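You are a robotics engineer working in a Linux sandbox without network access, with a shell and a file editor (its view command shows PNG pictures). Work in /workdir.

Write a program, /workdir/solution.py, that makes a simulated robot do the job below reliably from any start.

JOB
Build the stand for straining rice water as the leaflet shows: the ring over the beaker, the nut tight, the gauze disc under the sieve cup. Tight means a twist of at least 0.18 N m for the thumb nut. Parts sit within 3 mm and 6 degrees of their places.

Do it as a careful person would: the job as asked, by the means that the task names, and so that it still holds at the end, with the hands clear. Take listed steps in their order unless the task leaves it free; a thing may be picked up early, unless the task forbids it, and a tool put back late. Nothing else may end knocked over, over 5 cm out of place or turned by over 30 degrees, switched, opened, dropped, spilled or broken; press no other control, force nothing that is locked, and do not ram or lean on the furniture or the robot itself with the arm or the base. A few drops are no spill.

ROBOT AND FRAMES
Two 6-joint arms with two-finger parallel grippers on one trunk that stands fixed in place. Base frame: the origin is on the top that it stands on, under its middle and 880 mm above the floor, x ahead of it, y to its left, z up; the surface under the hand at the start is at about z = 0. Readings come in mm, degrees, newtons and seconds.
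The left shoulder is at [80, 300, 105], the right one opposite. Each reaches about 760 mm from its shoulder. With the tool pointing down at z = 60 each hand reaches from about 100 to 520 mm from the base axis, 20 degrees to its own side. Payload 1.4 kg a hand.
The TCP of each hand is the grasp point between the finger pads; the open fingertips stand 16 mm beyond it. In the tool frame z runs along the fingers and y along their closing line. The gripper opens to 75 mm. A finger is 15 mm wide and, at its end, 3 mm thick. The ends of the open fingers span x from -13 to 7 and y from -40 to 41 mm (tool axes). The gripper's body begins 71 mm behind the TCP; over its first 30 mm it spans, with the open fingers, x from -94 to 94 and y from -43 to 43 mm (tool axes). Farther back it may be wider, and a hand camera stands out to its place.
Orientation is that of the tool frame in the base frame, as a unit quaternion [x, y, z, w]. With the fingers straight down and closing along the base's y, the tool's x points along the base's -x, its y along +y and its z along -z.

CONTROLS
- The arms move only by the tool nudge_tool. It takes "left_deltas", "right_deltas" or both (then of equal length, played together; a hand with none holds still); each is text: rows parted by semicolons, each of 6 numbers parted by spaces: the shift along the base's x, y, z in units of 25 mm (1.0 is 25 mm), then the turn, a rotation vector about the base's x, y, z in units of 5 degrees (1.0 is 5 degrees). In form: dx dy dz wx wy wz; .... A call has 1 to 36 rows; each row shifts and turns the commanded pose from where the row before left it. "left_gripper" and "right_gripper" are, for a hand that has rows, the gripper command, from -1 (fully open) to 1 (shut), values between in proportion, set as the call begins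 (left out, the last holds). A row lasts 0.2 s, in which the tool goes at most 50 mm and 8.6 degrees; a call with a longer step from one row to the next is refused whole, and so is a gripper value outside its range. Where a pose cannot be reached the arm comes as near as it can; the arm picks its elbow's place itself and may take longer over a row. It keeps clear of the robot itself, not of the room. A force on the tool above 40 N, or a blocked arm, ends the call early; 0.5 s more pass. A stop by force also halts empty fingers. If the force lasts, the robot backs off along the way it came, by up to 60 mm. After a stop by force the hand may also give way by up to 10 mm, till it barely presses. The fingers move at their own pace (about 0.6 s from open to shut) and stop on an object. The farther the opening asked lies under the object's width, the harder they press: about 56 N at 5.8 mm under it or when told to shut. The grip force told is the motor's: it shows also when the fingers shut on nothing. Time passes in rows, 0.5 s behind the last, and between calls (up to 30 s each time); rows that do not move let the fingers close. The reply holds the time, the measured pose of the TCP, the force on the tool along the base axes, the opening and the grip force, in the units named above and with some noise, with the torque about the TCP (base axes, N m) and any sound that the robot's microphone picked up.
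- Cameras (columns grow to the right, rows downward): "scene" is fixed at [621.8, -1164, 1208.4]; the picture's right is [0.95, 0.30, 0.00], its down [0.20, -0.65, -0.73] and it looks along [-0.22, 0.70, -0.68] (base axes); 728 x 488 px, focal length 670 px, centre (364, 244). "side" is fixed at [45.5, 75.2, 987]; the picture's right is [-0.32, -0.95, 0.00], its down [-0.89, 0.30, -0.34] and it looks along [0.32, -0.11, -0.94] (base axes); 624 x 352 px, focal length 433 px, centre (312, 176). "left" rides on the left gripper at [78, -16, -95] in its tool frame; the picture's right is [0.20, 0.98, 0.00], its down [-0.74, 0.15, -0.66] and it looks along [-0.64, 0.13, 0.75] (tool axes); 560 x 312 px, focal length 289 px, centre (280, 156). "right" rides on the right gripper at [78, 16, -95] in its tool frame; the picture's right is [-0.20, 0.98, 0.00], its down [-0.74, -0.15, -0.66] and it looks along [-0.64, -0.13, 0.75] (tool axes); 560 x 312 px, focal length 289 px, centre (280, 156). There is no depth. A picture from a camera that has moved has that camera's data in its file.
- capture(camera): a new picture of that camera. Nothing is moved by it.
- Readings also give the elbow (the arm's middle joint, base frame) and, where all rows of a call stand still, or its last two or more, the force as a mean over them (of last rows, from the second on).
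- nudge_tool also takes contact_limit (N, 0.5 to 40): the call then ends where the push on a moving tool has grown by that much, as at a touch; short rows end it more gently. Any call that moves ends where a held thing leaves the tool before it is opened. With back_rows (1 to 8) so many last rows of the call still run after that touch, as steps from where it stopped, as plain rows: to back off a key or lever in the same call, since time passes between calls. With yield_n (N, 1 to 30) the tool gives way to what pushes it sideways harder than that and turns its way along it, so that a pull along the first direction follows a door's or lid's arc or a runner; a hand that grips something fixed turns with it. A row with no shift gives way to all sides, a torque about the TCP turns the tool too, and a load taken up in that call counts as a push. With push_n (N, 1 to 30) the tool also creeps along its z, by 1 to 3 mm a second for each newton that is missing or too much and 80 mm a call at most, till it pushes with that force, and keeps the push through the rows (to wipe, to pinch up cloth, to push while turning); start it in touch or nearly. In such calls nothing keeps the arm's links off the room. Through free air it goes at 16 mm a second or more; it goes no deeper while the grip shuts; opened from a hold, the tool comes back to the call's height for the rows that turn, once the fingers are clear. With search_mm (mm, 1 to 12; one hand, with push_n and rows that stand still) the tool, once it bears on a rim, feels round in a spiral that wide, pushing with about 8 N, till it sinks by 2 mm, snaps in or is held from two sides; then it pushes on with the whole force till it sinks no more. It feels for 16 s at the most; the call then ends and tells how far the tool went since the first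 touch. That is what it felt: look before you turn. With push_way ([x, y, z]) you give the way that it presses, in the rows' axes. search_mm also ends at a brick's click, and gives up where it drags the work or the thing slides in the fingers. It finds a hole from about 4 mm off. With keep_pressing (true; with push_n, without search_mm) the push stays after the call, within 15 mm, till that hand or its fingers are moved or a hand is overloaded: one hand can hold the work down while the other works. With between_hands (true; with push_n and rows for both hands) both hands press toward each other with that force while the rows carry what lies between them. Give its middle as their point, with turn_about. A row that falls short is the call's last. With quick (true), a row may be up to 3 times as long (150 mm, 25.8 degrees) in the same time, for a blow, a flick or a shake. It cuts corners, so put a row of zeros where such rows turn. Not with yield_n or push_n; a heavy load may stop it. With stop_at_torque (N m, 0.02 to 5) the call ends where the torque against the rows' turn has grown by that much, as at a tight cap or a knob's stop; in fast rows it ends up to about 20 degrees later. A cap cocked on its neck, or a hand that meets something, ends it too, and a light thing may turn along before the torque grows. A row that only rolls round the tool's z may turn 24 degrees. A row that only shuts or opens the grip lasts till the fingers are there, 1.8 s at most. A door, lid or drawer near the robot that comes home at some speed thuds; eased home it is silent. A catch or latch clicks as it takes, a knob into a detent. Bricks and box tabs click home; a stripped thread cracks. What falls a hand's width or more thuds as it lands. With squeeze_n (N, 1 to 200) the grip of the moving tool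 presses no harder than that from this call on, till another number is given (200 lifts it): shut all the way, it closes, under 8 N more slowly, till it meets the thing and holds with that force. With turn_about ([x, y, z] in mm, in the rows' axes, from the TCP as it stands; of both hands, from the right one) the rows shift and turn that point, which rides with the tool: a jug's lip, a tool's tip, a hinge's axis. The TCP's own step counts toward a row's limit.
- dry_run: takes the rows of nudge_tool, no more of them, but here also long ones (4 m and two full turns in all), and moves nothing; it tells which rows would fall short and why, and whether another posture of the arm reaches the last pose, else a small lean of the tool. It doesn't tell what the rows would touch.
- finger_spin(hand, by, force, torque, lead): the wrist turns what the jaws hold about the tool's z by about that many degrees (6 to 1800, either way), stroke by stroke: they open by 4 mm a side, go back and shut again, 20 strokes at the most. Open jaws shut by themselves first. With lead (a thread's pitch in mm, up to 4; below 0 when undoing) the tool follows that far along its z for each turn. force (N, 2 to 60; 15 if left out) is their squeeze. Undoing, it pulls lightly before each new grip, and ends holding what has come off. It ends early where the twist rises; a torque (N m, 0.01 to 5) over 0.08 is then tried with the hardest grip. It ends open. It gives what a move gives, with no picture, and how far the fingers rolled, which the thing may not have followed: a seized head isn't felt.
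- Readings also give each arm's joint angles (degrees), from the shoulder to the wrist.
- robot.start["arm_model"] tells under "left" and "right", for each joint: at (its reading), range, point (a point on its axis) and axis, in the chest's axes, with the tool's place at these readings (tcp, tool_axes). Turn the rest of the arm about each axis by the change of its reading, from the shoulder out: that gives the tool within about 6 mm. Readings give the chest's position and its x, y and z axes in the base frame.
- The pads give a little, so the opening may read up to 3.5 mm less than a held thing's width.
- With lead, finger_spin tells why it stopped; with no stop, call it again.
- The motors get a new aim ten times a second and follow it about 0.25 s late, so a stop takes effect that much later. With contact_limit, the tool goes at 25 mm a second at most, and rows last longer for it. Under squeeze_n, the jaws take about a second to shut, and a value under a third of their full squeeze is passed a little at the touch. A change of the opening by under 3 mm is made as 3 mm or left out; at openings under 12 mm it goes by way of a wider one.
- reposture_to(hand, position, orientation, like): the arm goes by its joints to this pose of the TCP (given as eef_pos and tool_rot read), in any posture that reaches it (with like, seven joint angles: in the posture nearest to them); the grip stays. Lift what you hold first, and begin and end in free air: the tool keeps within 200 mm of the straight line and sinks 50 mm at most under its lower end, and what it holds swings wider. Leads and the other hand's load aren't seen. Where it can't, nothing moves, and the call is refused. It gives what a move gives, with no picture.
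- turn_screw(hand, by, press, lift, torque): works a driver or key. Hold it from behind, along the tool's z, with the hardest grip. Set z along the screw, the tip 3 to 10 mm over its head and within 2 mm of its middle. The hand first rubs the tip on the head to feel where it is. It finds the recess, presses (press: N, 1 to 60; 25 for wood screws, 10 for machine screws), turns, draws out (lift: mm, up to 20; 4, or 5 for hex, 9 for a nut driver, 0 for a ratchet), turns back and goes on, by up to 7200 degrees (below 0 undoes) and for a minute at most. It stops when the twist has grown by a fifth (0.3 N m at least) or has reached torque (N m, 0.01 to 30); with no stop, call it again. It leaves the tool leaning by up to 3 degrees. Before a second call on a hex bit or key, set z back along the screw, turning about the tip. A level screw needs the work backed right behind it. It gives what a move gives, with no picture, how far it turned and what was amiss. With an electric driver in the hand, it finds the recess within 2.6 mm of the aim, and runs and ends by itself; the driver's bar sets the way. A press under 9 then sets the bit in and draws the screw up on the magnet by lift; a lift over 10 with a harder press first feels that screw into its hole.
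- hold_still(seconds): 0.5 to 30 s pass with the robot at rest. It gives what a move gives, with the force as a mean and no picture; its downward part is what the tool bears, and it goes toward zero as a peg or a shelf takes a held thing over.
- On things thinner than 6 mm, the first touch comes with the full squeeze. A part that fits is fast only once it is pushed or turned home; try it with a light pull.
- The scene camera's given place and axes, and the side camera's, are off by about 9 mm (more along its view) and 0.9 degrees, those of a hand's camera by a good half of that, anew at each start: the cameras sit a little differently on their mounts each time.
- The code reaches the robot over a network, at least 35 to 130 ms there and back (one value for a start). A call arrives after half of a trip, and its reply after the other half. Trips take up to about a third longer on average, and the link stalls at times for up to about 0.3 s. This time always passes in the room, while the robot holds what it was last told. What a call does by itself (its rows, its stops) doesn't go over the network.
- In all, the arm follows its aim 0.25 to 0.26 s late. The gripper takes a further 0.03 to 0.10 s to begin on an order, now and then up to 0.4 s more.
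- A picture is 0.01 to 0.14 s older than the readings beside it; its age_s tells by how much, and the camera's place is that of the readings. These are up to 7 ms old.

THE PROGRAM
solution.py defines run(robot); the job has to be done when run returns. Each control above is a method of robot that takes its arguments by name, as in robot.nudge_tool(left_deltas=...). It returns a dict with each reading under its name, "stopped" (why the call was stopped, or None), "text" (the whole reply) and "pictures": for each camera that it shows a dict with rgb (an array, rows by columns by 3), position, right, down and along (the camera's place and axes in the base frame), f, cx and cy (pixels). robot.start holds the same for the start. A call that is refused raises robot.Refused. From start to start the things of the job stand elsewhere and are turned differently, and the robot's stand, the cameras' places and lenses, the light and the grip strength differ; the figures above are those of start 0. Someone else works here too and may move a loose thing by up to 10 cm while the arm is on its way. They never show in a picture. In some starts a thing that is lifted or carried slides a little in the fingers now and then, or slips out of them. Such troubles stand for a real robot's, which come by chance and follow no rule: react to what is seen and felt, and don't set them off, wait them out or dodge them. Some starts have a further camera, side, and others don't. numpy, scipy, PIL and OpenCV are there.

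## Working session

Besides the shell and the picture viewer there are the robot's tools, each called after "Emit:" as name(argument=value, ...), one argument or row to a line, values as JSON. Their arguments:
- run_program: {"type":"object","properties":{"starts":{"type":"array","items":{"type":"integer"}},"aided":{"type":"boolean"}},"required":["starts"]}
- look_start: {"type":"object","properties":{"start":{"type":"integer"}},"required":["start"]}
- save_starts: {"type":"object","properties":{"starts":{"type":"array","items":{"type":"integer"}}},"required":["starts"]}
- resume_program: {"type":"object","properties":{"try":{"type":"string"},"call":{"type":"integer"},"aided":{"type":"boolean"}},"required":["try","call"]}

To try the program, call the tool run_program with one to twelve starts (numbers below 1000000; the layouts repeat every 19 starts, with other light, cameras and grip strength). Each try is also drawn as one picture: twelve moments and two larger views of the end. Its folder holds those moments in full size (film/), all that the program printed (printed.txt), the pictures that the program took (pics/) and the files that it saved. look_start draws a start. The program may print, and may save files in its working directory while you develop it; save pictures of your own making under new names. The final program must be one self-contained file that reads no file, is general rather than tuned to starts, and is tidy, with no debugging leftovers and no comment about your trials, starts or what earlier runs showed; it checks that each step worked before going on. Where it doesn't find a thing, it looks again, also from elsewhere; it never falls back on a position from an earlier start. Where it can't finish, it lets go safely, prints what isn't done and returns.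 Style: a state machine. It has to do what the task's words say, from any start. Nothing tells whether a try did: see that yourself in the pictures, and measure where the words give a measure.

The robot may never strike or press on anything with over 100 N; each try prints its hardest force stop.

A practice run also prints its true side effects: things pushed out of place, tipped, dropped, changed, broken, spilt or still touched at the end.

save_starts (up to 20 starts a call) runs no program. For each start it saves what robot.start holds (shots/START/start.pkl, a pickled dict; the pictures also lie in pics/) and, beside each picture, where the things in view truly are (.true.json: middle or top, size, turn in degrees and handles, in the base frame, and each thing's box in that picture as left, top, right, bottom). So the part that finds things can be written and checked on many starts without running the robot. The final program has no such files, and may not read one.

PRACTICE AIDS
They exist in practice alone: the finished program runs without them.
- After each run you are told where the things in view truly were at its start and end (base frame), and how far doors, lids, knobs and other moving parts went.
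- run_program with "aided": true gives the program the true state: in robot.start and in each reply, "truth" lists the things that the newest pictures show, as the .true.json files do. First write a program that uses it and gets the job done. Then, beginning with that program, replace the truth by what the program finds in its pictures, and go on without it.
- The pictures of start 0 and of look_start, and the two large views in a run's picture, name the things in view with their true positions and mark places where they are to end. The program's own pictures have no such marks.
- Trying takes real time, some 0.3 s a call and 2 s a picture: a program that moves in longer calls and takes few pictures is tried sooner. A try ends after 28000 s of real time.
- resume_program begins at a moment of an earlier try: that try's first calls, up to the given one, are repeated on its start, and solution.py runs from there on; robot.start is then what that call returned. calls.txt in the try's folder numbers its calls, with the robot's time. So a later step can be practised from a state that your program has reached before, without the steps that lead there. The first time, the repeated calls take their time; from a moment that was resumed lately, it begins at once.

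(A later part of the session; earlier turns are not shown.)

Emit:
run_program(
  starts=[41,51,37,56,54,55,57,58],
  aided=true,
)

```text
start 41: the program ran to its end; ended at 1222 s after 663 calls; force stops 0; side effects: none; picture: runs/031_start41/film.png
truly, at the start (base frame, mm): square post middle [503.0, 35.0, 91.0], turned -90.0 degrees; measuring beaker middle [262.0, 125.0, 55.0], turned 94.0 degrees; ring arm middle [285.0, -5.0, 30.0], turned -90.0 degrees; filter cone middle [490.0, 150.0, 60.0], turned -90.0 degrees; gauze disc middle [373.0, 131.0, 21.0], turned -153.0 degrees; sieve cup middle [415.0, -157.0, 29.0], turned 0.0 degrees; sieve lid middle [222.0, -155.0, 24.0], turned 170.0 degrees; thumb nut middle [378.0, 204.0, 20.0], turned 176.0 degrees; saucepan middle [353.0, -321.0, 42.0], turned -175.0 degrees; kitchen scale middle [290.0, 315.0, 9.0], turned -88.0 degrees; kitchen scale tare button middle [206.0, 257.0, 19.0], slid to -0.0 (shut 0.0, open 2.0); plastic jar middle [455.0, 488.0, 309.0], turned -90.0 degrees; steel bowl middle [325.0, -565.0, 26.0], turned -90.0 degrees; stand foot middle [405.0, -5.0, 40.0], turned -90.0 degrees; strainer parts board middle [385.0, -5.0, 35.0], turned -90.0 degrees; jar lid middle [455.0, 488.0, 372.0], turned -90.0 degrees
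truly, at the end (base frame, mm): square post middle [405.0, 40.0, 105.0], turned -90.0 degrees; measuring beaker middle [404.0, -33.0, 69.0], turned 94.0 degrees; ring arm middle [405.0, -10.0, 162.0], turned -91.0 degrees; filter cone middle [404.0, -35.0, 152.0], turned -107.0 degrees; gauze disc middle [404.0, -34.0, 174.0], turned -154.0 degrees; sieve cup middle [404.0, -59.0, 203.0], turned -90.0 degrees; sieve lid middle [403.0, -36.0, 229.0], turned -158.0 degrees; thumb nut middle [406.0, 39.0, 181.0], turned 161.0 degrees; kitchen scale tare button middle [206.0, 257.0, 19.0], slid to -0.0 (shut 0.0, open 2.0); kitchen scale middle [290.0, 315.0, 9.0], turned -88.0 degrees; saucepan middle [353.0, -321.0, 42.0], turned -175.0 degrees; steel bowl middle [325.0, -565.0, 26.0], turned -90.0 degrees; plastic jar middle [455.0, 488.0, 309.0], turned -90.0 degrees; jar lid middle [455.0, 488.0, 372.0], turned -90.0 degrees; top drawer unit drawer middle [152.0, -525.0, -125.0], slid to 0.0 (shut 0.0, open 475.0); stand foot middle [405.0, -5.0, 40.0], turned -90.0 degrees
truly, parts that move: kitchen scale tare button slides from 0 (shut) to 2 (open) mm: -0 at the start, -0 to -0 on the way, -0 at the end; top drawer unit drawer slides from 0 (shut) to 475 (open) mm: 0 at the start, 0 to 0 on the way, 0 at the end
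The stand is built.
calls 664 pictures 130 cpu 212

start 51: the program ran to its end; ended at 1382 s after 726 calls; force stops 0; side effects: none; picture: runs/031_start51/film.png
truly, at the start (base frame, mm): square post middle [453.0, -15.0, 91.0], turned -90.0 degrees; measuring beaker middle [247.0, 85.0, 55.0], turned 77.0 degrees; ring arm middle [235.0, -55.0, 30.0], turned -90.0 degrees; filter cone middle [440.0, 100.0, 60.0], turned -90.0 degrees; gauze disc middle [332.0, 100.0, 21.0], turned -90.0 degrees; sieve cup middle [365.0, -207.0, 29.0], turned 0.0 degrees; sieve lid middle [177.0, -207.0, 26.0], turned -109.0 degrees; thumb nut middle [463.0, -126.0, 20.0], turned -126.0 degrees; saucepan middle [303.0, -371.0, 42.0], turned -175.0 degrees; kitchen scale middle [240.0, 265.0, 9.0], turned -88.0 degrees; kitchen scale tare button middle [156.0, 207.0, 19.0], slid to -0.0 (shut 0.0, open 2.0); stand foot middle [355.0, -55.0, 40.0], turned -90.0 degrees; strainer parts board middle [335.0, -55.0, 35.0], turned -90.0 degrees; strainer leaflet middle [628.0, -29.0, 133.0], turned -89.0 degrees; funnel middle [565.0, -600.0, 41.0], turned -50.0 degrees; steel bowl middle [275.0, -615.0, 26.0], turned -90.0 degrees
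truly, at the end (base frame, mm): square post middle [355.0, -9.0, 105.0], turned 90.0 degrees; measuring beaker middle [354.0, -82.0, 69.0], turned 72.0 degrees; ring arm middle [355.0, -60.0, 162.0], turned -90.0 degrees; filter cone middle [354.0, -84.0, 152.0], turned -105.0 degrees; gauze disc middle [355.0, -84.0, 174.0], turned -90.0 degrees; sieve cup middle [354.0, -107.0, 203.0], turned -90.0 degrees; sieve lid middle [354.0, -84.0, 229.0], turned -49.0 degrees; thumb nut middle [355.0, -10.0, 181.0], turned -174.0 degrees; kitchen scale middle [240.0, 265.0, 9.0], turned -88.0 degrees; kitchen scale tare button middle [156.0, 207.0, 19.0], slid to -0.0 (shut 0.0, open 2.0); saucepan middle [303.0, -371.0, 42.0], turned -175.0 degrees; steel bowl middle [275.0, -615.0, 26.0], turned -90.0 degrees; stand foot middle [355.0, -55.0, 40.0], turned -90.0 degrees; strainer parts board middle [335.0, -55.0, 35.0], turned -90.0 degrees; steel tumbler middle [435.0, -685.0, 48.0], turned -90.0 degrees; strainer middle [253.0, -772.0, 20.0], turned -170.0 degrees
truly, parts that move: kitchen scale tare button slides from 0 (shut) to 2 (open) mm: -0 at the start, -0 to -0 on the way, -0 at the end
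post: stopped in row 7 (right hand): the held thing left the tool; the commanded pose is now the measured one
post: not seen in the hand
post: not seen in the hand
post: not seen in the hand
The stand is built.
calls 727 pictures 141 cpu 233

start 37: the program ran to its end; ended at 1349 s after 777 calls; force stops 0; side effects: none; picture: runs/031_start37/film.png
truly, at the start (base frame, mm): square post middle [503.0, -15.0, 91.0], turned -90.0 degrees; measuring beaker middle [252.0, 114.0, 55.0], turned -30.0 degrees; ring arm middle [285.0, -55.0, 30.0], turned -90.0 degrees; filter cone middle [490.0, 100.0, 60.0], turned -90.0 degrees; gauze disc middle [368.0, 113.0, 21.0], turned -155.0 degrees; sieve cup middle [415.0, -207.0, 29.0], turned 0.0 degrees; sieve lid middle [276.0, -214.0, 28.0], turned -178.0 degrees; thumb nut middle [546.0, -66.0, 14.0], turned 106.0 degrees; saucepan middle [353.0, -371.0, 42.0], turned -175.0 degrees; kitchen scale middle [290.0, 265.0, 9.0], turned -88.0 degrees; kitchen scale tare button middle [206.0, 207.0, 19.0], slid to -0.0 (shut 0.0, open 2.0); plastic jar middle [455.0, 438.0, 309.0], turned -90.0 degrees; stand foot middle [405.0, -55.0, 40.0], turned -90.0 degrees; strainer parts board middle [385.0, -55.0, 35.0], turned -90.0 degrees; jar lid middle [455.0, 438.0, 372.0], turned -90.0 degrees; steel bowl middle [325.0, -615.0, 26.0], turned -90.0 degrees
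truly, at the end (base frame, mm): square post middle [406.0, -10.0, 105.0], turned -90.0 degrees; measuring beaker middle [405.0, -83.0, 69.0], turned -32.0 degrees; ring arm middle [405.0, -60.0, 162.0], turned -90.0 degrees; filter cone middle [405.0, -84.0, 152.0], turned -103.0 degrees; gauze disc middle [405.0, -84.0, 174.0], turned -153.0 degrees; sieve cup middle [405.0, -107.0, 203.0], turned -90.0 degrees; sieve lid middle [405.0, -85.0, 229.0], turned 149.0 degrees; thumb nut middle [406.0, -11.0, 181.0], turned 112.0 degrees; kitchen scale tare button middle [206.0, 207.0, 19.0], slid to -0.0 (shut 0.0, open 2.0); kitchen scale middle [290.0, 265.0, 9.0], turned -88.0 degrees; saucepan middle [353.0, -371.0, 42.0], turned -175.0 degrees; plastic jar middle [455.0, 438.0, 309.0], turned -90.0 degrees; steel bowl middle [325.0, -615.0, 26.0], turned -90.0 degrees; jar lid middle [455.0, 438.0, 372.0], turned -90.0 degrees; stand foot middle [405.0, -55.0, 40.0], turned -90.0 degrees; strainer parts board middle [385.0, -55.0, 35.0], turned -90.0 degrees
truly, parts that move: kitchen scale tare button slides from 0 (shut) to 2 (open) mm: -0 at the start, -0 to -0 on the way, -0 at the end
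lid: stopped in row 6 (left hand): the held thing left the tool; the commanded pose is now the measured one
The stand is built.
calls 778 pictures 147 cpu 215

start 56: the program ran to its end; ended at 1233 s after 715 calls; force stops 0; side effects: none; picture: runs/031_start56/film.png
truly, at the start (base frame, mm): square post middle [503.0, -15.0, 91.0], turned -90.0 degrees; measuring beaker middle [252.0, 114.0, 55.0], turned -30.0 degrees; ring arm middle [285.0, -55.0, 30.0], turned -90.0 degrees; filter cone middle [490.0, 100.0, 60.0], turned -90.0 degrees; gauze disc middle [368.0, 113.0, 21.0], turned -155.0 degrees; sieve cup middle [415.0, -207.0, 29.0], turned 0.0 degrees; sieve lid middle [276.0, -214.0, 28.0], turned -178.0 degrees; thumb nut middle [546.0, -66.0, 14.0], turned 106.0 degrees; saucepan middle [353.0, -371.0, 42.0], turned -175.0 degrees; kitchen scale middle [290.0, 265.0, 9.0], turned -88.0 degrees; kitchen scale tare button middle [206.0, 207.0, 19.0], slid to -0.0 (shut 0.0, open 2.0); plastic jar middle [455.0, 438.0, 309.0], turned -90.0 degrees; stand foot middle [405.0, -55.0, 40.0], turned -90.0 degrees; strainer parts board middle [385.0, -55.0, 35.0], turned -90.0 degrees; jar lid middle [455.0, 438.0, 372.0], turned -90.0 degrees; steel bowl middle [325.0, -615.0, 26.0], turned -90.0 degrees
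truly, at the end (base frame, mm): square post middle [406.0, -10.0, 105.0], turned -90.0 degrees; measuring beaker middle [404.0, -83.0, 69.0], turned -31.0 degrees; ring arm middle [405.0, -60.0, 162.0], turned -91.0 degrees; filter cone middle [404.0, -84.0, 152.0], turned -101.0 degrees; gauze disc middle [405.0, -84.0, 174.0], turned -155.0 degrees; sieve cup middle [405.0, -108.0, 203.0], turned -89.0 degrees; sieve lid middle [405.0, -86.0, 229.0], turned -177.0 degrees; thumb nut middle [406.0, -11.0, 181.0], turned 103.0 degrees; kitchen scale tare button middle [206.0, 207.0, 19.0], slid to -0.0 (shut 0.0, open 2.0); kitchen scale middle [290.0, 265.0, 9.0], turned -88.0 degrees; saucepan middle [353.0, -371.0, 42.0], turned -175.0 degrees; plastic jar middle [455.0, 438.0, 309.0], turned -90.0 degrees; steel bowl middle [325.0, -615.0, 26.0], turned -90.0 degrees; jar lid middle [455.0, 438.0, 372.0], turned -90.0 degrees; top drawer unit drawer middle [152.0, -575.0, -125.0], slid to 0.0 (shut 0.0, open 475.0); stand foot middle [405.0, -55.0, 40.0], turned -90.0 degrees
truly, parts that move: kitchen scale tare button slides from 0 (shut) to 2 (open) mm: -0 at the start, -0 to -0 on the way, -0 at the end; top drawer unit drawer slides from 0 (shut) to 475 (open) mm: 0 at the start, 0 to 0 on the way, 0 at the end
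The stand is built.
calls 716 pictures 134 cpu 189

start 54: the program ran to its end; ended at 1322 s after 756 calls; force stops 0; side effects: none; picture: runs/031_start54/film.png
truly, at the start (base frame, mm): square post middle [503.0, 35.0, 91.0], turned -90.0 degrees; measuring beaker middle [246.0, 172.0, 55.0], turned 112.0 degrees; ring arm middle [285.0, -5.0, 30.0], turned -90.0 degrees; filter cone middle [490.0, 150.0, 60.0], turned -90.0 degrees; gauze disc middle [367.0, 195.0, 21.0], turned 116.0 degrees; sieve cup middle [415.0, -157.0, 29.0], turned 0.0 degrees; sieve lid middle [255.0, -146.0, 28.0], turned -45.0 degrees; thumb nut middle [484.0, -7.0, 20.0], turned 75.0 degrees; saucepan middle [353.0, -321.0, 42.0], turned -175.0 degrees; kitchen scale middle [290.0, 315.0, 9.0], turned -88.0 degrees; kitchen scale tare button middle [206.0, 257.0, 19.0], slid to -0.0 (shut 0.0, open 2.0); plastic jar middle [455.0, 488.0, 309.0], turned -90.0 degrees; steel bowl middle [325.0, -565.0, 26.0], turned -90.0 degrees; stand foot middle [405.0, -5.0, 40.0], turned -90.0 degrees; strainer parts board middle [385.0, -5.0, 35.0], turned -90.0 degrees; jar lid middle [455.0, 488.0, 372.0], turned -90.0 degrees
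truly, at the end (base frame, mm): square post middle [405.0, 41.0, 105.0], turned -90.0 degrees; measuring beaker middle [404.0, -33.0, 69.0], turned 110.0 degrees; ring arm middle [405.0, -9.0, 162.0], turned -91.0 degrees; filter cone middle [404.0, -34.0, 152.0], turned -103.0 degrees; gauze disc middle [405.0, -34.0, 174.0], turned 88.0 degrees; sieve cup middle [405.0, -58.0, 203.0], turned -90.0 degrees; sieve lid middle [406.0, -36.0, 229.0], turned -47.0 degrees; thumb nut middle [406.0, 40.0, 181.0], turned 65.0 degrees; kitchen scale tare button middle [206.0, 257.0, 19.0], slid to -0.0 (shut 0.0, open 2.0); kitchen scale middle [290.0, 315.0, 9.0], turned -88.0 degrees; saucepan middle [353.0, -321.0, 42.0], turned -175.0 degrees; steel bowl middle [325.0, -565.0, 26.0], turned -90.0 degrees; plastic jar middle [455.0, 488.0, 309.0], turned -90.0 degrees; jar lid middle [455.0, 488.0, 372.0], turned -90.0 degrees; stand foot middle [405.0, -5.0, 40.0], turned -90.0 degrees; strainer parts board middle [385.0, -5.0, 35.0], turned -90.0 degrees
truly, parts that move: kitchen scale tare button slides from 0 (shut) to 2 (open) mm: -0 at the start, -0 to -0 on the way, -0 at the end
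The stand is built.
calls 757 pictures 137 cpu 178

start 55: the program ran to its end; ended at 811 s after 356 calls; force stops 0; side effects: none; picture: runs/031_start55/film.png
truly, at the start (base frame, mm): square post middle [503.0, 35.0, 91.0], turned -90.0 degrees; measuring beaker middle [280.0, 150.0, 55.0], turned -90.0 degrees; ring arm middle [285.0, -5.0, 30.0], turned -90.0 degrees; filter cone middle [490.0, 150.0, 60.0], turned -90.0 degrees; gauze disc middle [382.0, 150.0, 21.0], turned -90.0 degrees; sieve cup middle [415.0, -157.0, 29.0], turned 0.0 degrees; sieve lid middle [247.0, -136.0, 28.0], turned 103.0 degrees; thumb nut middle [519.0, -86.0, 20.0], turned 48.0 degrees; saucepan middle [353.0, -321.0, 42.0], turned -175.0 degrees; kitchen scale middle [290.0, 315.0, 9.0], turned -88.0 degrees; kitchen scale tare button middle [206.0, 257.0, 19.0], slid to -0.0 (shut 0.0, open 2.0); steel bowl middle [325.0, -565.0, 26.0], turned -90.0 degrees; stand foot middle [405.0, -5.0, 40.0], turned -90.0 degrees; strainer parts board middle [385.0, -5.0, 35.0], turned -90.0 degrees; funnel middle [615.0, -550.0, 41.0], turned -50.0 degrees; steel tumbler middle [485.0, -635.0, 48.0], turned -90.0 degrees
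truly, at the end (base frame, mm): square post middle [405.0, 40.0, 105.0], turned -90.0 degrees; measuring beaker middle [404.0, -34.0, 69.0], turned -88.0 degrees; ring arm middle [405.0, -10.0, 162.0], turned -90.0 degrees; filter cone middle [490.0, 150.0, 60.0], turned -90.0 degrees; gauze disc middle [382.0, 150.0, 21.0], turned -90.0 degrees; sieve cup middle [415.0, -157.0, 29.0], turned 0.0 degrees; sieve lid middle [247.0, -136.0, 28.0], turned 103.0 degrees; thumb nut middle [476.0, -59.0, 20.0], turned 50.0 degrees; kitchen scale tare button middle [206.0, 257.0, 19.0], slid to -0.0 (shut 0.0, open 2.0); kitchen scale middle [290.0, 315.0, 9.0], turned -88.0 degrees; saucepan middle [353.0, -321.0, 42.0], turned -175.0 degrees; steel bowl middle [325.0, -565.0, 26.0], turned -90.0 degrees; plastic jar middle [455.0, 488.0, 309.0], turned -90.0 degrees; stand foot middle [405.0, -5.0, 40.0], turned -90.0 degrees; strainer parts board middle [385.0, -5.0, 35.0], turned -90.0 degrees; strainer middle [303.0, -722.0, 20.0], turned -170.0 degrees
truly, parts that move: kitchen scale tare button slides from 0 (shut) to 2 (open) mm: -0 at the start, -0 to -0 on the way, -0 at the end
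nut: no way to grip and place it
nut: no way to grip and place it
nut: no way to grip and place it
nut: no way to grip and place it
nut: no way to grip and place it
nut: no way to grip and place it
nut: no way to grip and place it
nut: no way to grip and place it
Not done: nut, cone, disc, cup, lid
calls 357 pictures 85 cpu 282

start 57: the program ran to its end; ended at 1267 s after 715 calls; force stops 0; side effects: none; picture: runs/031_start57/film.png
truly, at the start (base frame, mm): square post middle [503.0, 35.0, 91.0], turned -90.0 degrees; measuring beaker middle [257.0, 137.0, 55.0], turned 13.0 degrees; ring arm middle [285.0, -5.0, 30.0], turned -90.0 degrees; filter cone middle [490.0, 150.0, 60.0], turned -90.0 degrees; gauze disc middle [382.0, 150.0, 21.0], turned -90.0 degrees; sieve cup middle [415.0, -157.0, 29.0], turned 0.0 degrees; sieve lid middle [229.0, -149.0, 27.0], turned 77.0 degrees; thumb nut middle [526.0, -133.0, 20.0], turned 75.0 degrees; saucepan middle [353.0, -321.0, 42.0], turned -175.0 degrees; kitchen scale middle [290.0, 315.0, 9.0], turned -88.0 degrees; kitchen scale tare button middle [206.0, 257.0, 19.0], slid to -0.0 (shut 0.0, open 2.0); plastic jar middle [455.0, 488.0, 309.0], turned -90.0 degrees; steel bowl middle [325.0, -565.0, 26.0], turned -90.0 degrees; stand foot middle [405.0, -5.0, 40.0], turned -90.0 degrees; strainer parts board middle [385.0, -5.0, 35.0], turned -90.0 degrees; funnel middle [615.0, -550.0, 41.0], turned -50.0 degrees
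truly, at the end (base frame, mm): square post middle [406.0, 40.0, 105.0], turned -90.0 degrees; measuring beaker middle [405.0, -33.0, 69.0], turned 13.0 degrees; ring arm middle [405.0, -10.0, 162.0], turned -91.0 degrees; filter cone middle [405.0, -35.0, 152.0], turned -105.0 degrees; gauze disc middle [405.0, -36.0, 174.0], turned -87.0 degrees; sieve cup middle [404.0, -59.0, 203.0], turned -91.0 degrees; sieve lid middle [405.0, -38.0, 229.0], turned 123.0 degrees; thumb nut middle [406.0, 39.0, 181.0], turned 66.0 degrees; kitchen scale tare button middle [206.0, 257.0, 19.0], slid to -0.0 (shut 0.0, open 2.0); kitchen scale middle [290.0, 315.0, 9.0], turned -88.0 degrees; saucepan middle [353.0, -321.0, 42.0], turned -175.0 degrees; steel bowl middle [325.0, -565.0, 26.0], turned -90.0 degrees; plastic jar middle [455.0, 488.0, 309.0], turned -90.0 degrees; stand foot middle [406.0, -5.0, 40.0], turned -90.0 degrees; strainer parts board middle [385.0, -5.0, 35.0], turned -90.0 degrees; strainer middle [303.0, -722.0, 20.0], turned -170.0 degrees
truly, parts that move: kitchen scale tare button slides from 0 (shut) to 2 (open) mm: -0 at the start, -0 to -0 on the way, -0 at the end
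The stand is built.
calls 716 pictures 140 cpu 168

start 58: the program ran to its end; ended at 1381 s after 761 calls; force stops 0; side effects: none; picture: runs/031_start58/film.png
truly, at the start (base frame, mm): square post middle [503.0, 35.0, 91.0], turned -90.0 degrees; measuring beaker middle [260.0, 171.0, 55.0], turned 144.0 degrees; ring arm middle [285.0, -5.0, 30.0], turned -90.0 degrees; filter cone middle [490.0, 150.0, 60.0], turned -90.0 degrees; gauze disc middle [360.0, 173.0, 21.0], turned -50.0 degrees; sieve cup middle [415.0, -157.0, 29.0], turned 0.0 degrees; sieve lid middle [255.0, -144.0, 28.0], turned 18.0 degrees; thumb nut middle [527.0, -127.0, 20.0], turned 135.0 degrees; saucepan middle [353.0, -321.0, 42.0], turned -175.0 degrees; kitchen scale middle [290.0, 315.0, 9.0], turned -88.0 degrees; kitchen scale tare button middle [206.0, 257.0, 19.0], slid to -0.0 (shut 0.0, open 2.0); plastic jar middle [455.0, 488.0, 309.0], turned -90.0 degrees; steel bowl middle [325.0, -565.0, 26.0], turned -90.0 degrees; stand foot middle [405.0, -5.0, 40.0], turned -90.0 degrees; strainer parts board middle [385.0, -5.0, 35.0], turned -90.0 degrees; jar lid middle [455.0, 488.0, 372.0], turned -90.0 degrees
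truly, at the end (base frame, mm): square post middle [405.0, 41.0, 105.0], turned -90.0 degrees; measuring beaker middle [405.0, -33.0, 69.0], turned 140.0 degrees; ring arm middle [405.0, -9.0, 162.0], turned -91.0 degrees; filter cone middle [404.0, -34.0, 152.0], turned -108.0 degrees; gauze disc middle [404.0, -34.0, 174.0], turned -55.0 degrees; sieve cup middle [404.0, -57.0, 203.0], turned -89.0 degrees; sieve lid middle [405.0, -36.0, 229.0], turned 33.0 degrees; thumb nut middle [405.0, 40.0, 181.0], turned 119.0 degrees; kitchen scale tare button middle [206.0, 257.0, 19.0], slid to -0.0 (shut 0.0, open 2.0); kitchen scale middle [290.0, 315.0, 9.0], turned -88.0 degrees; saucepan middle [353.0, -321.0, 42.0], turned -175.0 degrees; steel bowl middle [325.0, -565.0, 26.0], turned -90.0 degrees; plastic jar middle [455.0, 488.0, 309.0], turned -90.0 degrees; jar lid middle [455.0, 488.0, 372.0], turned -90.0 degrees; strainer middle [303.0, -722.0, 20.0], turned -170.0 degrees; stand foot middle [405.0, -5.0, 40.0], turned -90.0 degrees
truly, parts that move: kitchen scale tare button slides from 0 (shut) to 2 (open) mm: -0 at the start, -0 to -0 on the way, -0 at the end
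The stand is built.
calls 762 pictures 139 cpu 216
```

```bash
cd /workdir && export OMP_NUM_THREADS=1 OPENBLAS_NUM_THREADS=1 && cat dev/fin.py && python3 dev/fin.py 031; ./S 031 | cut -c1-900
```

```text
"""fin.py RUN...: last true offsets from the nominal places"""
import pickle,glob,numpy as np,sys
N={'square post':(20,46,105),'measuring beaker':(20,-28,68.5),'ring arm':(20,-3.5,163),'thumb nut':(20,46,181),'filter cone':(20,-28,153),'gauze disc':(20,-28,174.5),'sieve cup':(20,-50.1,204),'sieve lid':(20,-28,229.5)}
for d in sorted(sum((glob.glob('/workdir/runs/%s*'%a) for a in sys.argv[1:]),[])):
    T=pickle.load(open(d+'/points.pkl','rb'))[2]
    if 'strainer parts board' not in T: continue
    b=np.array(T['strainer parts board']['centre'])*[1,1,0]
    print(d[-11:],' '.join('%s(%s)%s'%(k.split()[k!='ring arm'][:4],','.join('%.0f'%v for v in np.array(T[k]['centre'])-b-n),'y%d'%T[k]['yaw'] if k in('ring arm','sieve cup') else '') for k,n in N.items() if k in T).replace('-0','0'))
031_start37 post(1,-1,0) beak(0,0,0) ring(0,-2,-1)y-90 nut(1,-2,0) cone(0,-1,-1) disc(0,-1,0) cup(0,-2,-1)y-90 lid(0,-2,0)
031_start41 post(0,-1,0) beak(-1,0,0) ring(0,-2,-1)y-91 nut(1,-2,0) cone(-1,-2,-1) disc(-1,-1,0) cup(-1,-4,-1)y-90 lid(-2,-3,0)
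031_start51 post(0,0,0) beak(-1,1,0) ring(0,-2,-1)y-90 nut(0,-1,0) cone(-1,-1,-1) disc(0,-1,0) cup(-1,-2,-1)y-90 lid(-1,-1,0)
031_start54 post(0,0,0) beak(-1,0,0) ring(0,0,-1)y-91 nut(1,-1,0) cone(-1,-1,-1) disc(0,-1,0) cup(0,-3,-1)y-90 lid(1,-3,0)
031_start55 post(0,-1,0) beak(-1,-1,0) ring(0,-2,-1)y-90 nut(71,-100,-161) cone(85,183,-93) disc(-23,183,-154) cup(10,-102,-175)y0 lid(-158,-103,-202)
031_start56 post(1,-1,0) beak(-1,0,0) ring(0,-2,-1)y-91 nut(1,-2,0) cone(-1,-1,-1) disc(0,-1,0) cup(0,-3,-1)y-89 lid(0,-3,0)
031_start57 post(1,-1,0) beak(0,0,0) ring(0,-2,-1)y-91 nut(1,-2,0) cone(0,-2,-1) disc(0,-3,0) cup(-1,-4,-1)y-91 lid(0,-5,0)
031_start58 post(0,0,0) beak(0,0,0) ring(0,0,-1)y-91 nut(0,-1,0) cone(-1,-1,-1) disc(-1,-1,0) cup(-1,-2,-1)y-89 lid(0,-3,0)
# 031_start37 lid: stopped in row 6 (left hand): the held thing left the tool; the commanded pose is now the measured one | The stand is built. | calls 778 pictures 147 cpu 215
   61 post[0.1 0 0 1.3]; 89 SET_DOWN; 141 beaker[0.6 0.5 0.1 0]; 202 ring[0.4 0.2 1.2 0.7]; 476 nut[0.5 0.7 0.3 0]; 529 cone[0.6 0.2 0.3 0]; 583 disc[1.3 0.8 0.9 0]; 607 SET_DOWN; 668 cup[1.3 0.3 0.4 0.7]; 691 STOPPED stopped in row 6 (left hand): the held thing left the tool; the commanded pose is now the measured one; 692 RECOVER; 696 SEEK; 763 lid[0.6 0.5 0.3 0]
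# 031_start41 The stand is built. | calls 664 pictures 130 cpu 212
   51 post[0.4 0.1 0 0]; 94 beaker[0.9 0.5 0.2 0]; 146 ring[0.3 0.1 1.3 0.5]; 405 nut[0.3 0.6 0.4 0]; 456 cone[0.6 0.2 0.6 0]; 512 disc[1.4 0.8 0.9 0]; 519 SEEK; 556 SET_DOWN; 606 cup[1 0.7 0.5 0.3]; 649 lid[1.1 0.3 0.3 0]
# 031_start51 post: stopped in row 7 (right hand): the held thing left the tool; the commanded pose is now the measured one | post: not seen in the hand | post: not seen in the hand | post: not seen in the hand | The stand is built. | calls 727 pictures 141 cpu 233
   4 SEEK; 30 STOPPED stopped in row 7 (right hand): the held thing left the tool; the commanded pose is now the measured one; 31 RECOVER; 35 SEEK; 74 SET_DOWN; 75 RECOVER; 77 RECOVER; 78 RECOVER; 81 SET_DOWN; 151 post[0.3 0.2 0.1 1.3]; 198 beaker[0.8 0.4 0.2 0]; 247 ring[0.5 0.3 1 0.6]; 486 nut[0.1 0.3 0.3 0]; 535 cone[0.5 0.2 0.3 0]; 593 disc[1 0.9 0.6 0]; 616 SET_DOWN; 667 cup[1.1 0.7 0.4 0.1]; 714 lid[1 0.8 0.5 0]
# 031_start54 The stand is built. | calls 757 pictures 137 cpu 178
   61 post[0.2 0.4 0.3 1.2]; 89 SET_DOWN; 145 beaker[1 0.4 0.2 0]; 195 ring[0.1 0.3 1.2 1]; 495 nut[0.4 0.7 0.4 0]; 545 cone[0.8 0.3 0.4 0]; 598 disc[0.6 0.4 0.9 0]; 628 SET_DOWN; 693 cup[1 0.3 0.4 0.3]; 742 lid[1 0.4 0.4 0]
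# 031_start55 nut: no way to grip and place it | nut: no way to grip and place it | nut: no way to grip and place it | nut: no way to grip and place it | nut: no way to grip and place it | nut: no way to grip and place it | nut: no way to grip and place it | nut: no way to grip and place it | Not done: nut, cone, disc, cup, lid | calls 357 pictures 85 cpu 282
   62 post[0.4 0 0.3 0.1]; 108 beaker[1.2 0.4 0.2 0]; 248 ring[0.3 0 1.4 0.6]; 255 RECOVER; 255 SEEK; 270 RECOVER; 270 SEEK; 284 RECOVER; 284 SEEK; 298 RECOVER; 298 SEEK; 312 RECOVER; 312 SEEK; 326 RECOVER; 326 SEEK; 340 RECOVER; 340 SEEK; 354 RECOVER
# 031_start56 The stand is built. | calls 716 pictures 134 cpu 189
   56 post[0.2 0.1 0.2 0.1]; 79 SET_DOWN; 130 beaker[0.8 0.5 0.1 0]; 189 ring[0.2 0.3 1.1 0.2]; 461 nut[0.2 0.6 0.5 0]; 515 cone[0.5 0 0.4 0]; 569 disc[1.4 0.6 0.5 0]; 593 SET_DOWN; 652 cup[0.5 0.2 0.1 1]; 701 lid[1.2 0.3 0.6 0]
# 031_start57 The stand is built. | calls 716 pictures 140 cpu 168
   58 post[0.5 0.1 0.5 0.2]; 103 beaker[0.6 0.4 0.3 0]; 173 ring[0 0.1 1.3 0.4]; 199 SET_DOWN; 464 nut[0.1 0.5 0.5 0]; 521 cone[0.6 0.6 0.4 0]; 570 disc[1 0.1 1.2 0]; 595 SET_DOWN; 651 cup[0.6 0.2 0.3 0.6]; 701 lid[0.5 0.4 0.2 0]
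# 031_start58 The stand is built. | calls 762 pictures 139 cpu 216
   60 post[0.6 0.1 0.1 0.1]; 107 beaker[0.9 0.6 0.3 0]; 154 ring[0.3 0.2 1.3 0.9]; 183 SET_DOWN; 501 nut[0.2 0.7 0.2 0]; 553 cone[0.4 0.3 0.6 0]; 561 SEEK; 625 disc[0.6 0.2 0.1 0]; 648 SET_DOWN; 699 cup[1.1 0.7 0.2 0.6]; 747 lid[1 0.4 0.2 0]
```

```bash
cd /workdir && cat src/20_things.py
```

```text
# ------------------------------------------------------------------------------------------------------ things

BOARD_HALF, BOARD_TOP, BOARD_COLOUR = (150, 210), 12, np.array([.87, 1, 1.11])
UPRIGHT, ON_SIDE, INVERTED = turn([0, 0, 0]), turn([0, 90, 0]), turn([0, 180, 0])
BEARINGS = np.arange(0, 360, 15)


@dataclass(eq=False)
class Grip:
    """A family of ways to hold a part, in the part's frame."""
    point: tuple            # between the pads; turns with the bearing about the part's axis
    bite: float             # how far the fingertips reach beyond that point
    width: float
    opening: float
    bearings: object
    pitches: object
    cost: float = 0
    roll: float = 0         # about the fingers; without it they close at right angles to the part's axis

    def hold(self, yaw, pitch):
        return (pose(place(yawed(yaw), self.point), aim(yaw, pitch)) @ yawed(self.roll)
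                @ pose((.5, 0, self.bite - FINGERTIP)))


@dataclass
class Thing:
    mesh: Mesh
    colour: str
    bulk: list              # solids for collision checks
    home: object = None     # where the board holds it
    lines: object = None    # printed lines (starts, ends) by which a clear thing is seen

    def facing(self, eye, outward=-1):
        """Which of the printed lines are seen squarely enough to show, and face the eye by at least so much."""
        sights = unit(eye - self.lines[0])
        return (abs(sights[:, 2]) < .85) & ((sights * unit(self.lines[0] * [1, 1, 0])).sum(1) >= outward)


@dataclass
class Part(Thing):
    base: str = ''          # the thing that it is put on
    seat: tuple = ()        # its place on that thing
    headings: object = ()   # the ways that it may be turned there; none for a round part
    key: float = 0          # the level of the part that meets the guide of its place
    entry: float = 0        # height over its place at which it does so
    stages: tuple = ()      # heights over its place at which it is lined up; it comes in at the first
    draw: float = 25        # how far it is lifted straight from where it lies
    slack: float = 1        # sideways error that its guide takes up with ease
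    push: float = 5         # N
    squeeze: float = 30     # N
    threaded: bool = False
    grips: tuple = ()
    rests: tuple = (UPRIGHT,)       # its axes in each way that it can lie on a flat top
    upsets: tuple = ()      # further axes round which it may be found after a fall
    tippings: tuple = ()    # further axes in which it may be let go, to turn it over by steps

    def grounded(self, lies):
        """The poses with these axes in which the part touches the ground, with its middle over the origin."""
        T = pose(R=lies)
        T[:, :2, 3] = -place(T, self.mesh.centre[2] * Z)[:, :2]
        T[:, 2, 3] = -place(T, self.mesh.corners)[..., 2].min(1)
        return T

    def lies(self, rest):
        """The poses of a rest at all bearings that make a difference."""
        yaws = BEARINGS if len(self.headings) or abs(rest[2, 2]) < .9 else [0]
        return self.grounded(turn(np.outer(yaws, Z)) @ rest)

    def settled(self, T):
        """The poses into which the part falls when it is let go on the board."""
        changes = tilt(pose(R=self.rests + self.upsets)) - tilt(T)[:, None]
        changes = np.take_along_axis(changes, np.argmin(abs(changes), 1)[:, None], 1)
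        spots = place(T, self.mesh.centre[2] * Z)
        spots[:, 2] = place(T, self.mesh.corners)[..., 2].min(1)
        return pose(spots) @ self.grounded(turn(unit(np.cross(Z, T[:, :3, 2])) * changes) @ axes(T))

    def rolled(self, T):
        """The same pose of a part that is alike all round, turned about its axis as in its rest on the side."""
        if tilt(T) < 30 or len(self.headings) == 1:
            return T
        angle = np.arctan2(-T[2, 1], -T[2, 0]) / RAD
        return T @ yawed(angle - wrap(angle, 90) * (len(self.headings) == 4))

    def mishaps(self):
        """Poses in which a part that falls on its place may be caught there: askew in its guide, or on top of that."""
        leans = np.vstack([circle(lean, 0, count) for lean, count in ((15, 6), (33, 10), (51, 14), (69, 18))])
        perches = np.vstack([circle(11, self.entry, 6), circle(22, self.entry, 12)])
        return np.concatenate([self.grounded(turn(leans)), pose(perches)])

    def leanings(self, rest, count=300):
        """Poses spread evenly over all the ways in which the part may lean from a rest."""
        size, way, yaw = (np.outer(np.arange(count) + .5, [.8192, .6710, .5497]) % 1).T
        leans = np.c_[np.cos(2 * np.pi * way), np.sin(2 * np.pi * way), 0 * way] * 50 * size[:, None]
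        return self.grounded(turn(np.outer(360 * yaw, Z)) @ turn(leans) @ rest)


def hoops(*rings):
    starts = [circle(radius, z, 48) for radius, z in rings]
    return np.array([np.vstack(starts), np.vstack([np.roll(ring, -1, 0) for ring in starts])])


FIXTURES = {
    'board': Thing(Mesh(box(-150, 150, -210, 210, 0, 12)), 'slate', [Block((-150, -210, 0), (150, 210, 12))], pose()),
    'foot': Thing(
        Mesh(slab((-45, 45, -75, 75, 0), (-45, 45, -75, 75, 12.6), (-43.6, 43.6, -73.6, 73.6, 14)),
             lathe([(19, 14), (18, 14), (18, 56), (13.4, 56), (11.4, 53), (11.4, 14)], (0, 46), 4),
             lathe([(34, 14), (33, 14), (33, 22), (28.75, 22), (26.75, 19), (26.75, 14), (26, 14)], (0, -28))),
        'crimson', [Block((-45, -75, 0), (45, 75, 14)), Block((-18, 28, 0), (18, 64, 56)), rod(33, 0, 22, (0, -28))],
        pose((20, 0, 12))),
    'holder': Thing(Mesh(lathe([(20, 0), (20, 22), (12, 22), (12, 0)], sides=4)), 'wood',
                    [Block((-20, -20, 0), (20, 20, 22))], pose((118, 40, 12))),
    'tripod': Thing(Mesh(lathe([(31, 47), (39, 47), (39, 58), (31, 58), (31, 47)])), 'wood',
                    [rod(40, 0, 58)], pose((105, 155, 12))),
    'peg': Thing(Mesh(lathe([(0, 0), (2.5, 0), (2.5, 7), (0, 7)], sides=12)), 'wood', [rod(4, 0, 7)],
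                 pose((118, -45, 12))),
    'bars': Thing(Mesh(box(-11, 11, 38, 46, 0, 8), box(-37, 37, -42, -34, 0, 8)), 'wood',
                  [Block((-11, 38, 0), (11, 46, 8)), Block((-37, -42, 0), (37, -34, 8))], pose((-100, 0, 12))),
}

# Room kept free for what stands round the board: low things left and right, a shelf, and last the leaflet.
LEAFLET = 176       # its foot stands no nearer than this
SURROUNDINGS = [
    (Block((-230, -520, 0), (200, -300, 95)), pose()),
    (Block((-50, -520, 0), (200, -226, 95)), pose()),
    (Block((-190, 208, 0), (0, 440, 24)), pose()),
    (Block((-150, 390, 215), (300, 700, 700)), pose()),
    (Block((0, -500, 0), (200, 500, 320)), pose((LEAFLET, 0, 0), turn(28 * Y))),
]

CUP_BODY = Mesh(lathe([(0, 0), (37, 0), (42, 12), (42, 34), (0, 34)], sides=24))
CUP_HANDLE = loft([[(85.5, 5.4, z), (76, 10.5, z), (40, 10.5, z), (40, -10.5, z), (76, -10.5, z), (85.5, -5.4, z)]
                   for z in (25.5, 30.8)])

PARTS = {
    'post': Part(
        Mesh(lathe([(0, 0), (11, 0), (11, 127), (6.75, 127), (6.75, 144), (5.5, 146), (0, 146)], sides=4),
             lathe([(2.8, 146), (2.8, 158), (0, 158)], sides=16)),
        'brown', [Block((-11, -11, 0), (11, 11, 127)), rod(8, 127, 146), rod(3, 146, 158)], pose((118, 40, 12)),
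        base='foot', seat=(0, 46, 14), headings=range(0, 360, 90), entry=42, stages=(66, 48),
        draw=40, slack=1, push=8, squeeze=45,
        grips=(Grip((0, 0, 100), 16, 22, 56, range(0, 360, 90), range(10, 70, 5)),
               *(Grip((0, 0, z), 7, 22, 44, range(0, 360, 90), [*range(-140, -35, 10), *range(40, 145, 10)],
                      1 + abs(z - 75) / 60) for z in (20, 45, 70, 90, 112))),
        rests=(UPRIGHT, ON_SIDE)),
    'beaker': Part(
        Mesh(lathe([(0, 0), (25.7, 0), (28.5, 85), (27.3, 85), (24.5, 3), (0, 3)])), 'line', [rod(28.5, 0, 85)],
        lines=hoops((26.25, 16.25), (26.75, 32.25), (27.25, 48.25), (27.75, 64.25)),
        base='foot', seat=(0, -28, 14), entry=8, stages=(32, 14), draw=30, slack=1.2, push=3, squeeze=15,
        grips=(Grip((0, 0, 62), 13, 55, 75, BEARINGS, range(10, 95, 5)),
               Grip((0, 0, 50), 13, 54, 75, BEARINGS, [*range(-115, -40, 10), *range(95, 120, 10)], 1)),
        rests=(UPRIGHT, turn([0, 88.1, 0]))),
    'ring': Part(
        Mesh(lathe([(7, 0), (14, 0), (14, 20), (7, 20), (7, 0)], sides=4), box(-9, 9, -37.5, -13.5, 0, 10),
             lathe([(30.7, 0), (39, 0), (39, 10), (32.7, 10), (30.7, 8), (30.7, 0)], (0, -74))),
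        'pale', [Block((-14, -14, 0), (14, 14, 20)), Block((-9, -40, 0), (9, 0, 10)),
                 Tube((30.7, 39), (0, 10), (0, -74))], pose((-100, 49.5, 20)),
        base='post', seat=(0, 0, 127), headings=(0,), entry=19, stages=(50, 38, 24),
        draw=30, slack=.6, push=6, squeeze=50,
        grips=(Grip((0, 0, 17.5), 4, 28, 48, (0, 180), range(0, 60, 5)),
               Grip((0, 0, 11), 8, 28, 50, (90, 270), range(0, 60, 5)))),
    'nut': Part(
        Mesh(lathe([(3, 8), (3, 0), (9.7, 0), (9.7, 4), (13, 4), (13.8, 5), (13.8, 15), (13, 16), (3, 16), (3, 8)])),
        'gold', [rod(14, 0, 16)],
        base='post', seat=(0, 0, 147), entry=11, stages=(32, 16), slack=.5, push=3, squeeze=30, threaded=True,
        grips=(Grip((0, 0, 11), 5, 28, 48, BEARINGS, range(0, 95, 5)),
               Grip((0, 0, 10), 4, 28, 48, BEARINGS, [*range(-75, -40, 5), *range(105, 140, 5)], 1),
               Grip((0, 0, 8.5), 3, 28, 44, BEARINGS, [*range(140, 160, 5), *range(200, 230, 5)], 1),
               *(Grip((0, 0, 8), 3, 16, 36, BEARINGS, [90], 1.5, roll) for roll in (90, -90))),
        rests=(UPRIGHT, ON_SIDE, INVERTED), tippings=(turn(102 * Y),)),
    'cone': Part(
        Mesh(lathe([(0, 0), (5, 0), (6, 18), (30, 48), (30, 56), (38.8, 56), (38.8, 92), (37, 92), (37, 58.5),
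                    (31, 58.5), (29, 50), (0, 20)])),
        'green', [Tube((37, 38.8), (56, 92)), rod(38.8, 56, 58.5), rod(30, 36, 56), rod(14, 0, 36)],
        pose((105, 155, 14)),
        base='ring', seat=(0, -74, -46), key=48, entry=8, stages=(72, 30, 14),
        draw=70, slack=1.2, push=3, squeeze=25,
        grips=(*(Grip((0, side * 37.7, 84), 9, 2, 26, BEARINGS, range(10, 80, 5)) for side in (1, -1)),
               *(Grip((0, side * 37.7, 85), 7, 2, 20, BEARINGS, [*range(-70, 10, 10), 80, 90], 1) for side in (1, -1)),
               Grip((0, 0, 10), 6, 11, 40, BEARINGS, range(70, 290, 10), 1)),
        rests=(turn([0, 59, 0]), ON_SIDE, INVERTED), upsets=(UPRIGHT,)),
    'disc': Part(
        Mesh(lathe([(0, 0), (34.4, 0), (34.4, 4.7), (28.8, 4.7), (28.8, 1), (6, 1), (6, 18), (0, 18)])),
        'pale', [rod(34.4, 0, 4.5), rod(6, 0, 18)],
        base='cone', seat=(0, 0, 58.5), entry=33.5, stages=(54, 39), slack=1.2, push=1.5, squeeze=25,
        grips=(Grip((0, 0, 13.5), 5, 12, 30, BEARINGS, range(0, 50, 5)),
               Grip((0, 0, 13.5), 4, 12, 24, BEARINGS, [*range(-50, 0, 10), 55, 65, 75], 1),
               Grip((0, 0, 2.4), 3, 68.8, 75, BEARINGS, [*range(110, 160, 10), *range(210, 260, 10)], 2)),
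        upsets=(INVERTED,), tippings=(turn(55 * Y), turn(72 * Y))),
    'cup': Part(
        Mesh(lathe([(0, 0), (33, 0), (36, 4), (36, 12), (41.3, 12), (41.3, 34), (38.8, 34), (38.8, 14.25),
                    (31.5, 14.25), (31.5, 2), (0, 2)]),
             CUP_HANDLE),
        'yellow', [Tube((38.8, 41.3), (12, 34)), rod(38, 0, 14.3), Block((40, -10.5, 25), (85.5, 10.5, 31))],
        base='cone', seat=(0, 0, 80), headings=(-90,), entry=12, stages=(34, 17),
        slack=1, push=4, squeeze=35,
        grips=(*(Grip((0, side * 39.9, 27), 8, 2.5, 26, BEARINGS, range(0, 65, 5)) for side in (1, -1)),
               *(Grip((way * 62, 0, 27), 3, 21, 40, [90 - way * 90], range(100, 265, 5), 2) for way in (1, -1))),
        upsets=(INVERTED, ON_SIDE), tippings=(turn(-40 * Y), turn(-90 * Y), INVERTED)),
    'lid': Part(
        Mesh(lathe([(0, 0), (35, 0), (38, 3), (38, 7), (43, 7), (43, 10.7), (7.9, 12.7), (7.9, 31), (0, 31)])),
        'brown', [rod(43, 0, 12.7), rod(7.9, 0, 31)],
        base='cup', seat=(0, 0, 27), entry=7, stages=(28, 12), slack=1, push=4, squeeze=30,
        grips=(Grip((0, 0, 24), 8, 16, 40, BEARINGS, range(0, 65, 5)),
               Grip((0, 0, 25), 6, 16, 32, BEARINGS, [*range(-50, 0, 10), 70, 80], 1))),
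}
THINGS = {**FIXTURES, **PARTS}


def over_board(points, margin=0):
    return (abs(points[..., :2]) < np.add(BOARD_HALF, margin)).all(-1)


# ----------------------------------------------------------------------------------------------------- gripper

FINGERTIP = 16
# sections of a finger: z, least and greatest x, inner and outer y from the pad
FINGER = np.array([(-63, -93, 7, 4.3, 24.3), (-56, -90, 7, 3.8, 23), (-50, -65, 7.2, 3.4, 21.4),
                   (-12.7, -27, 7, 0, 6.4), (FINGERTIP, -5, 4.7, 0, 3.2)])
ROLL_AXIS = -43.5
PALM = Mesh(box(-92, 4, -44, 44, -86, -64), lathe([(0, -190), (30, -190), (30, -86), (0, -86)], (ROLL_AXIS, 0), 12))
# spheres (x, y, z, radius) round the gripper's body and the camera with its bracket
PALM_BALLS = np.vstack([grid(np.linspace(-86, -2, 7), np.linspace(-38, 38, 6), [-72], [10]),
                        grid((-80, -8), (-30, 0, 30), [-88], [16]), grid([ROLL_AXIS], [0], (-115, -145, -175), [42]),
                        [(10, 0, -120, 28), (45, 0, -115, 30), (84, 0, -104, 40)]])
SPARE = .2      # share of their radii that the spheres can do without at a pinch


@functools.lru_cache(None)
def finger_mesh(opening):
    half = opening / 2
    return Mesh(slab(*[(x0, x1, half + y0, half + y1, z) for z, x0, x1, y0, y1 in FINGER]),
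                slab(*[(x0, x1, -half - y1, -half - y0, z) for z, x0, x1, y0, y1 in FINGER]))


def finger_points(*openings):
    points = []
    for opening, z in itertools.product(openings, (-56, -47, -34, -22, -12, -3, 4, 10, FINGERTIP)):
        x0, x1, y0, y1 = (np.interp(z, FINGER[:, 0], FINGER[:, i]) for i in range(1, 5))
        points += [(x, side * (opening / 2 + y), z) for side in (1, -1)
                   for x, y in ((x0, y0), (x1, y0), (x0, y1), (x1, y1), ((x0 + x1) / 2, y1))]
    return np.array(points)
```

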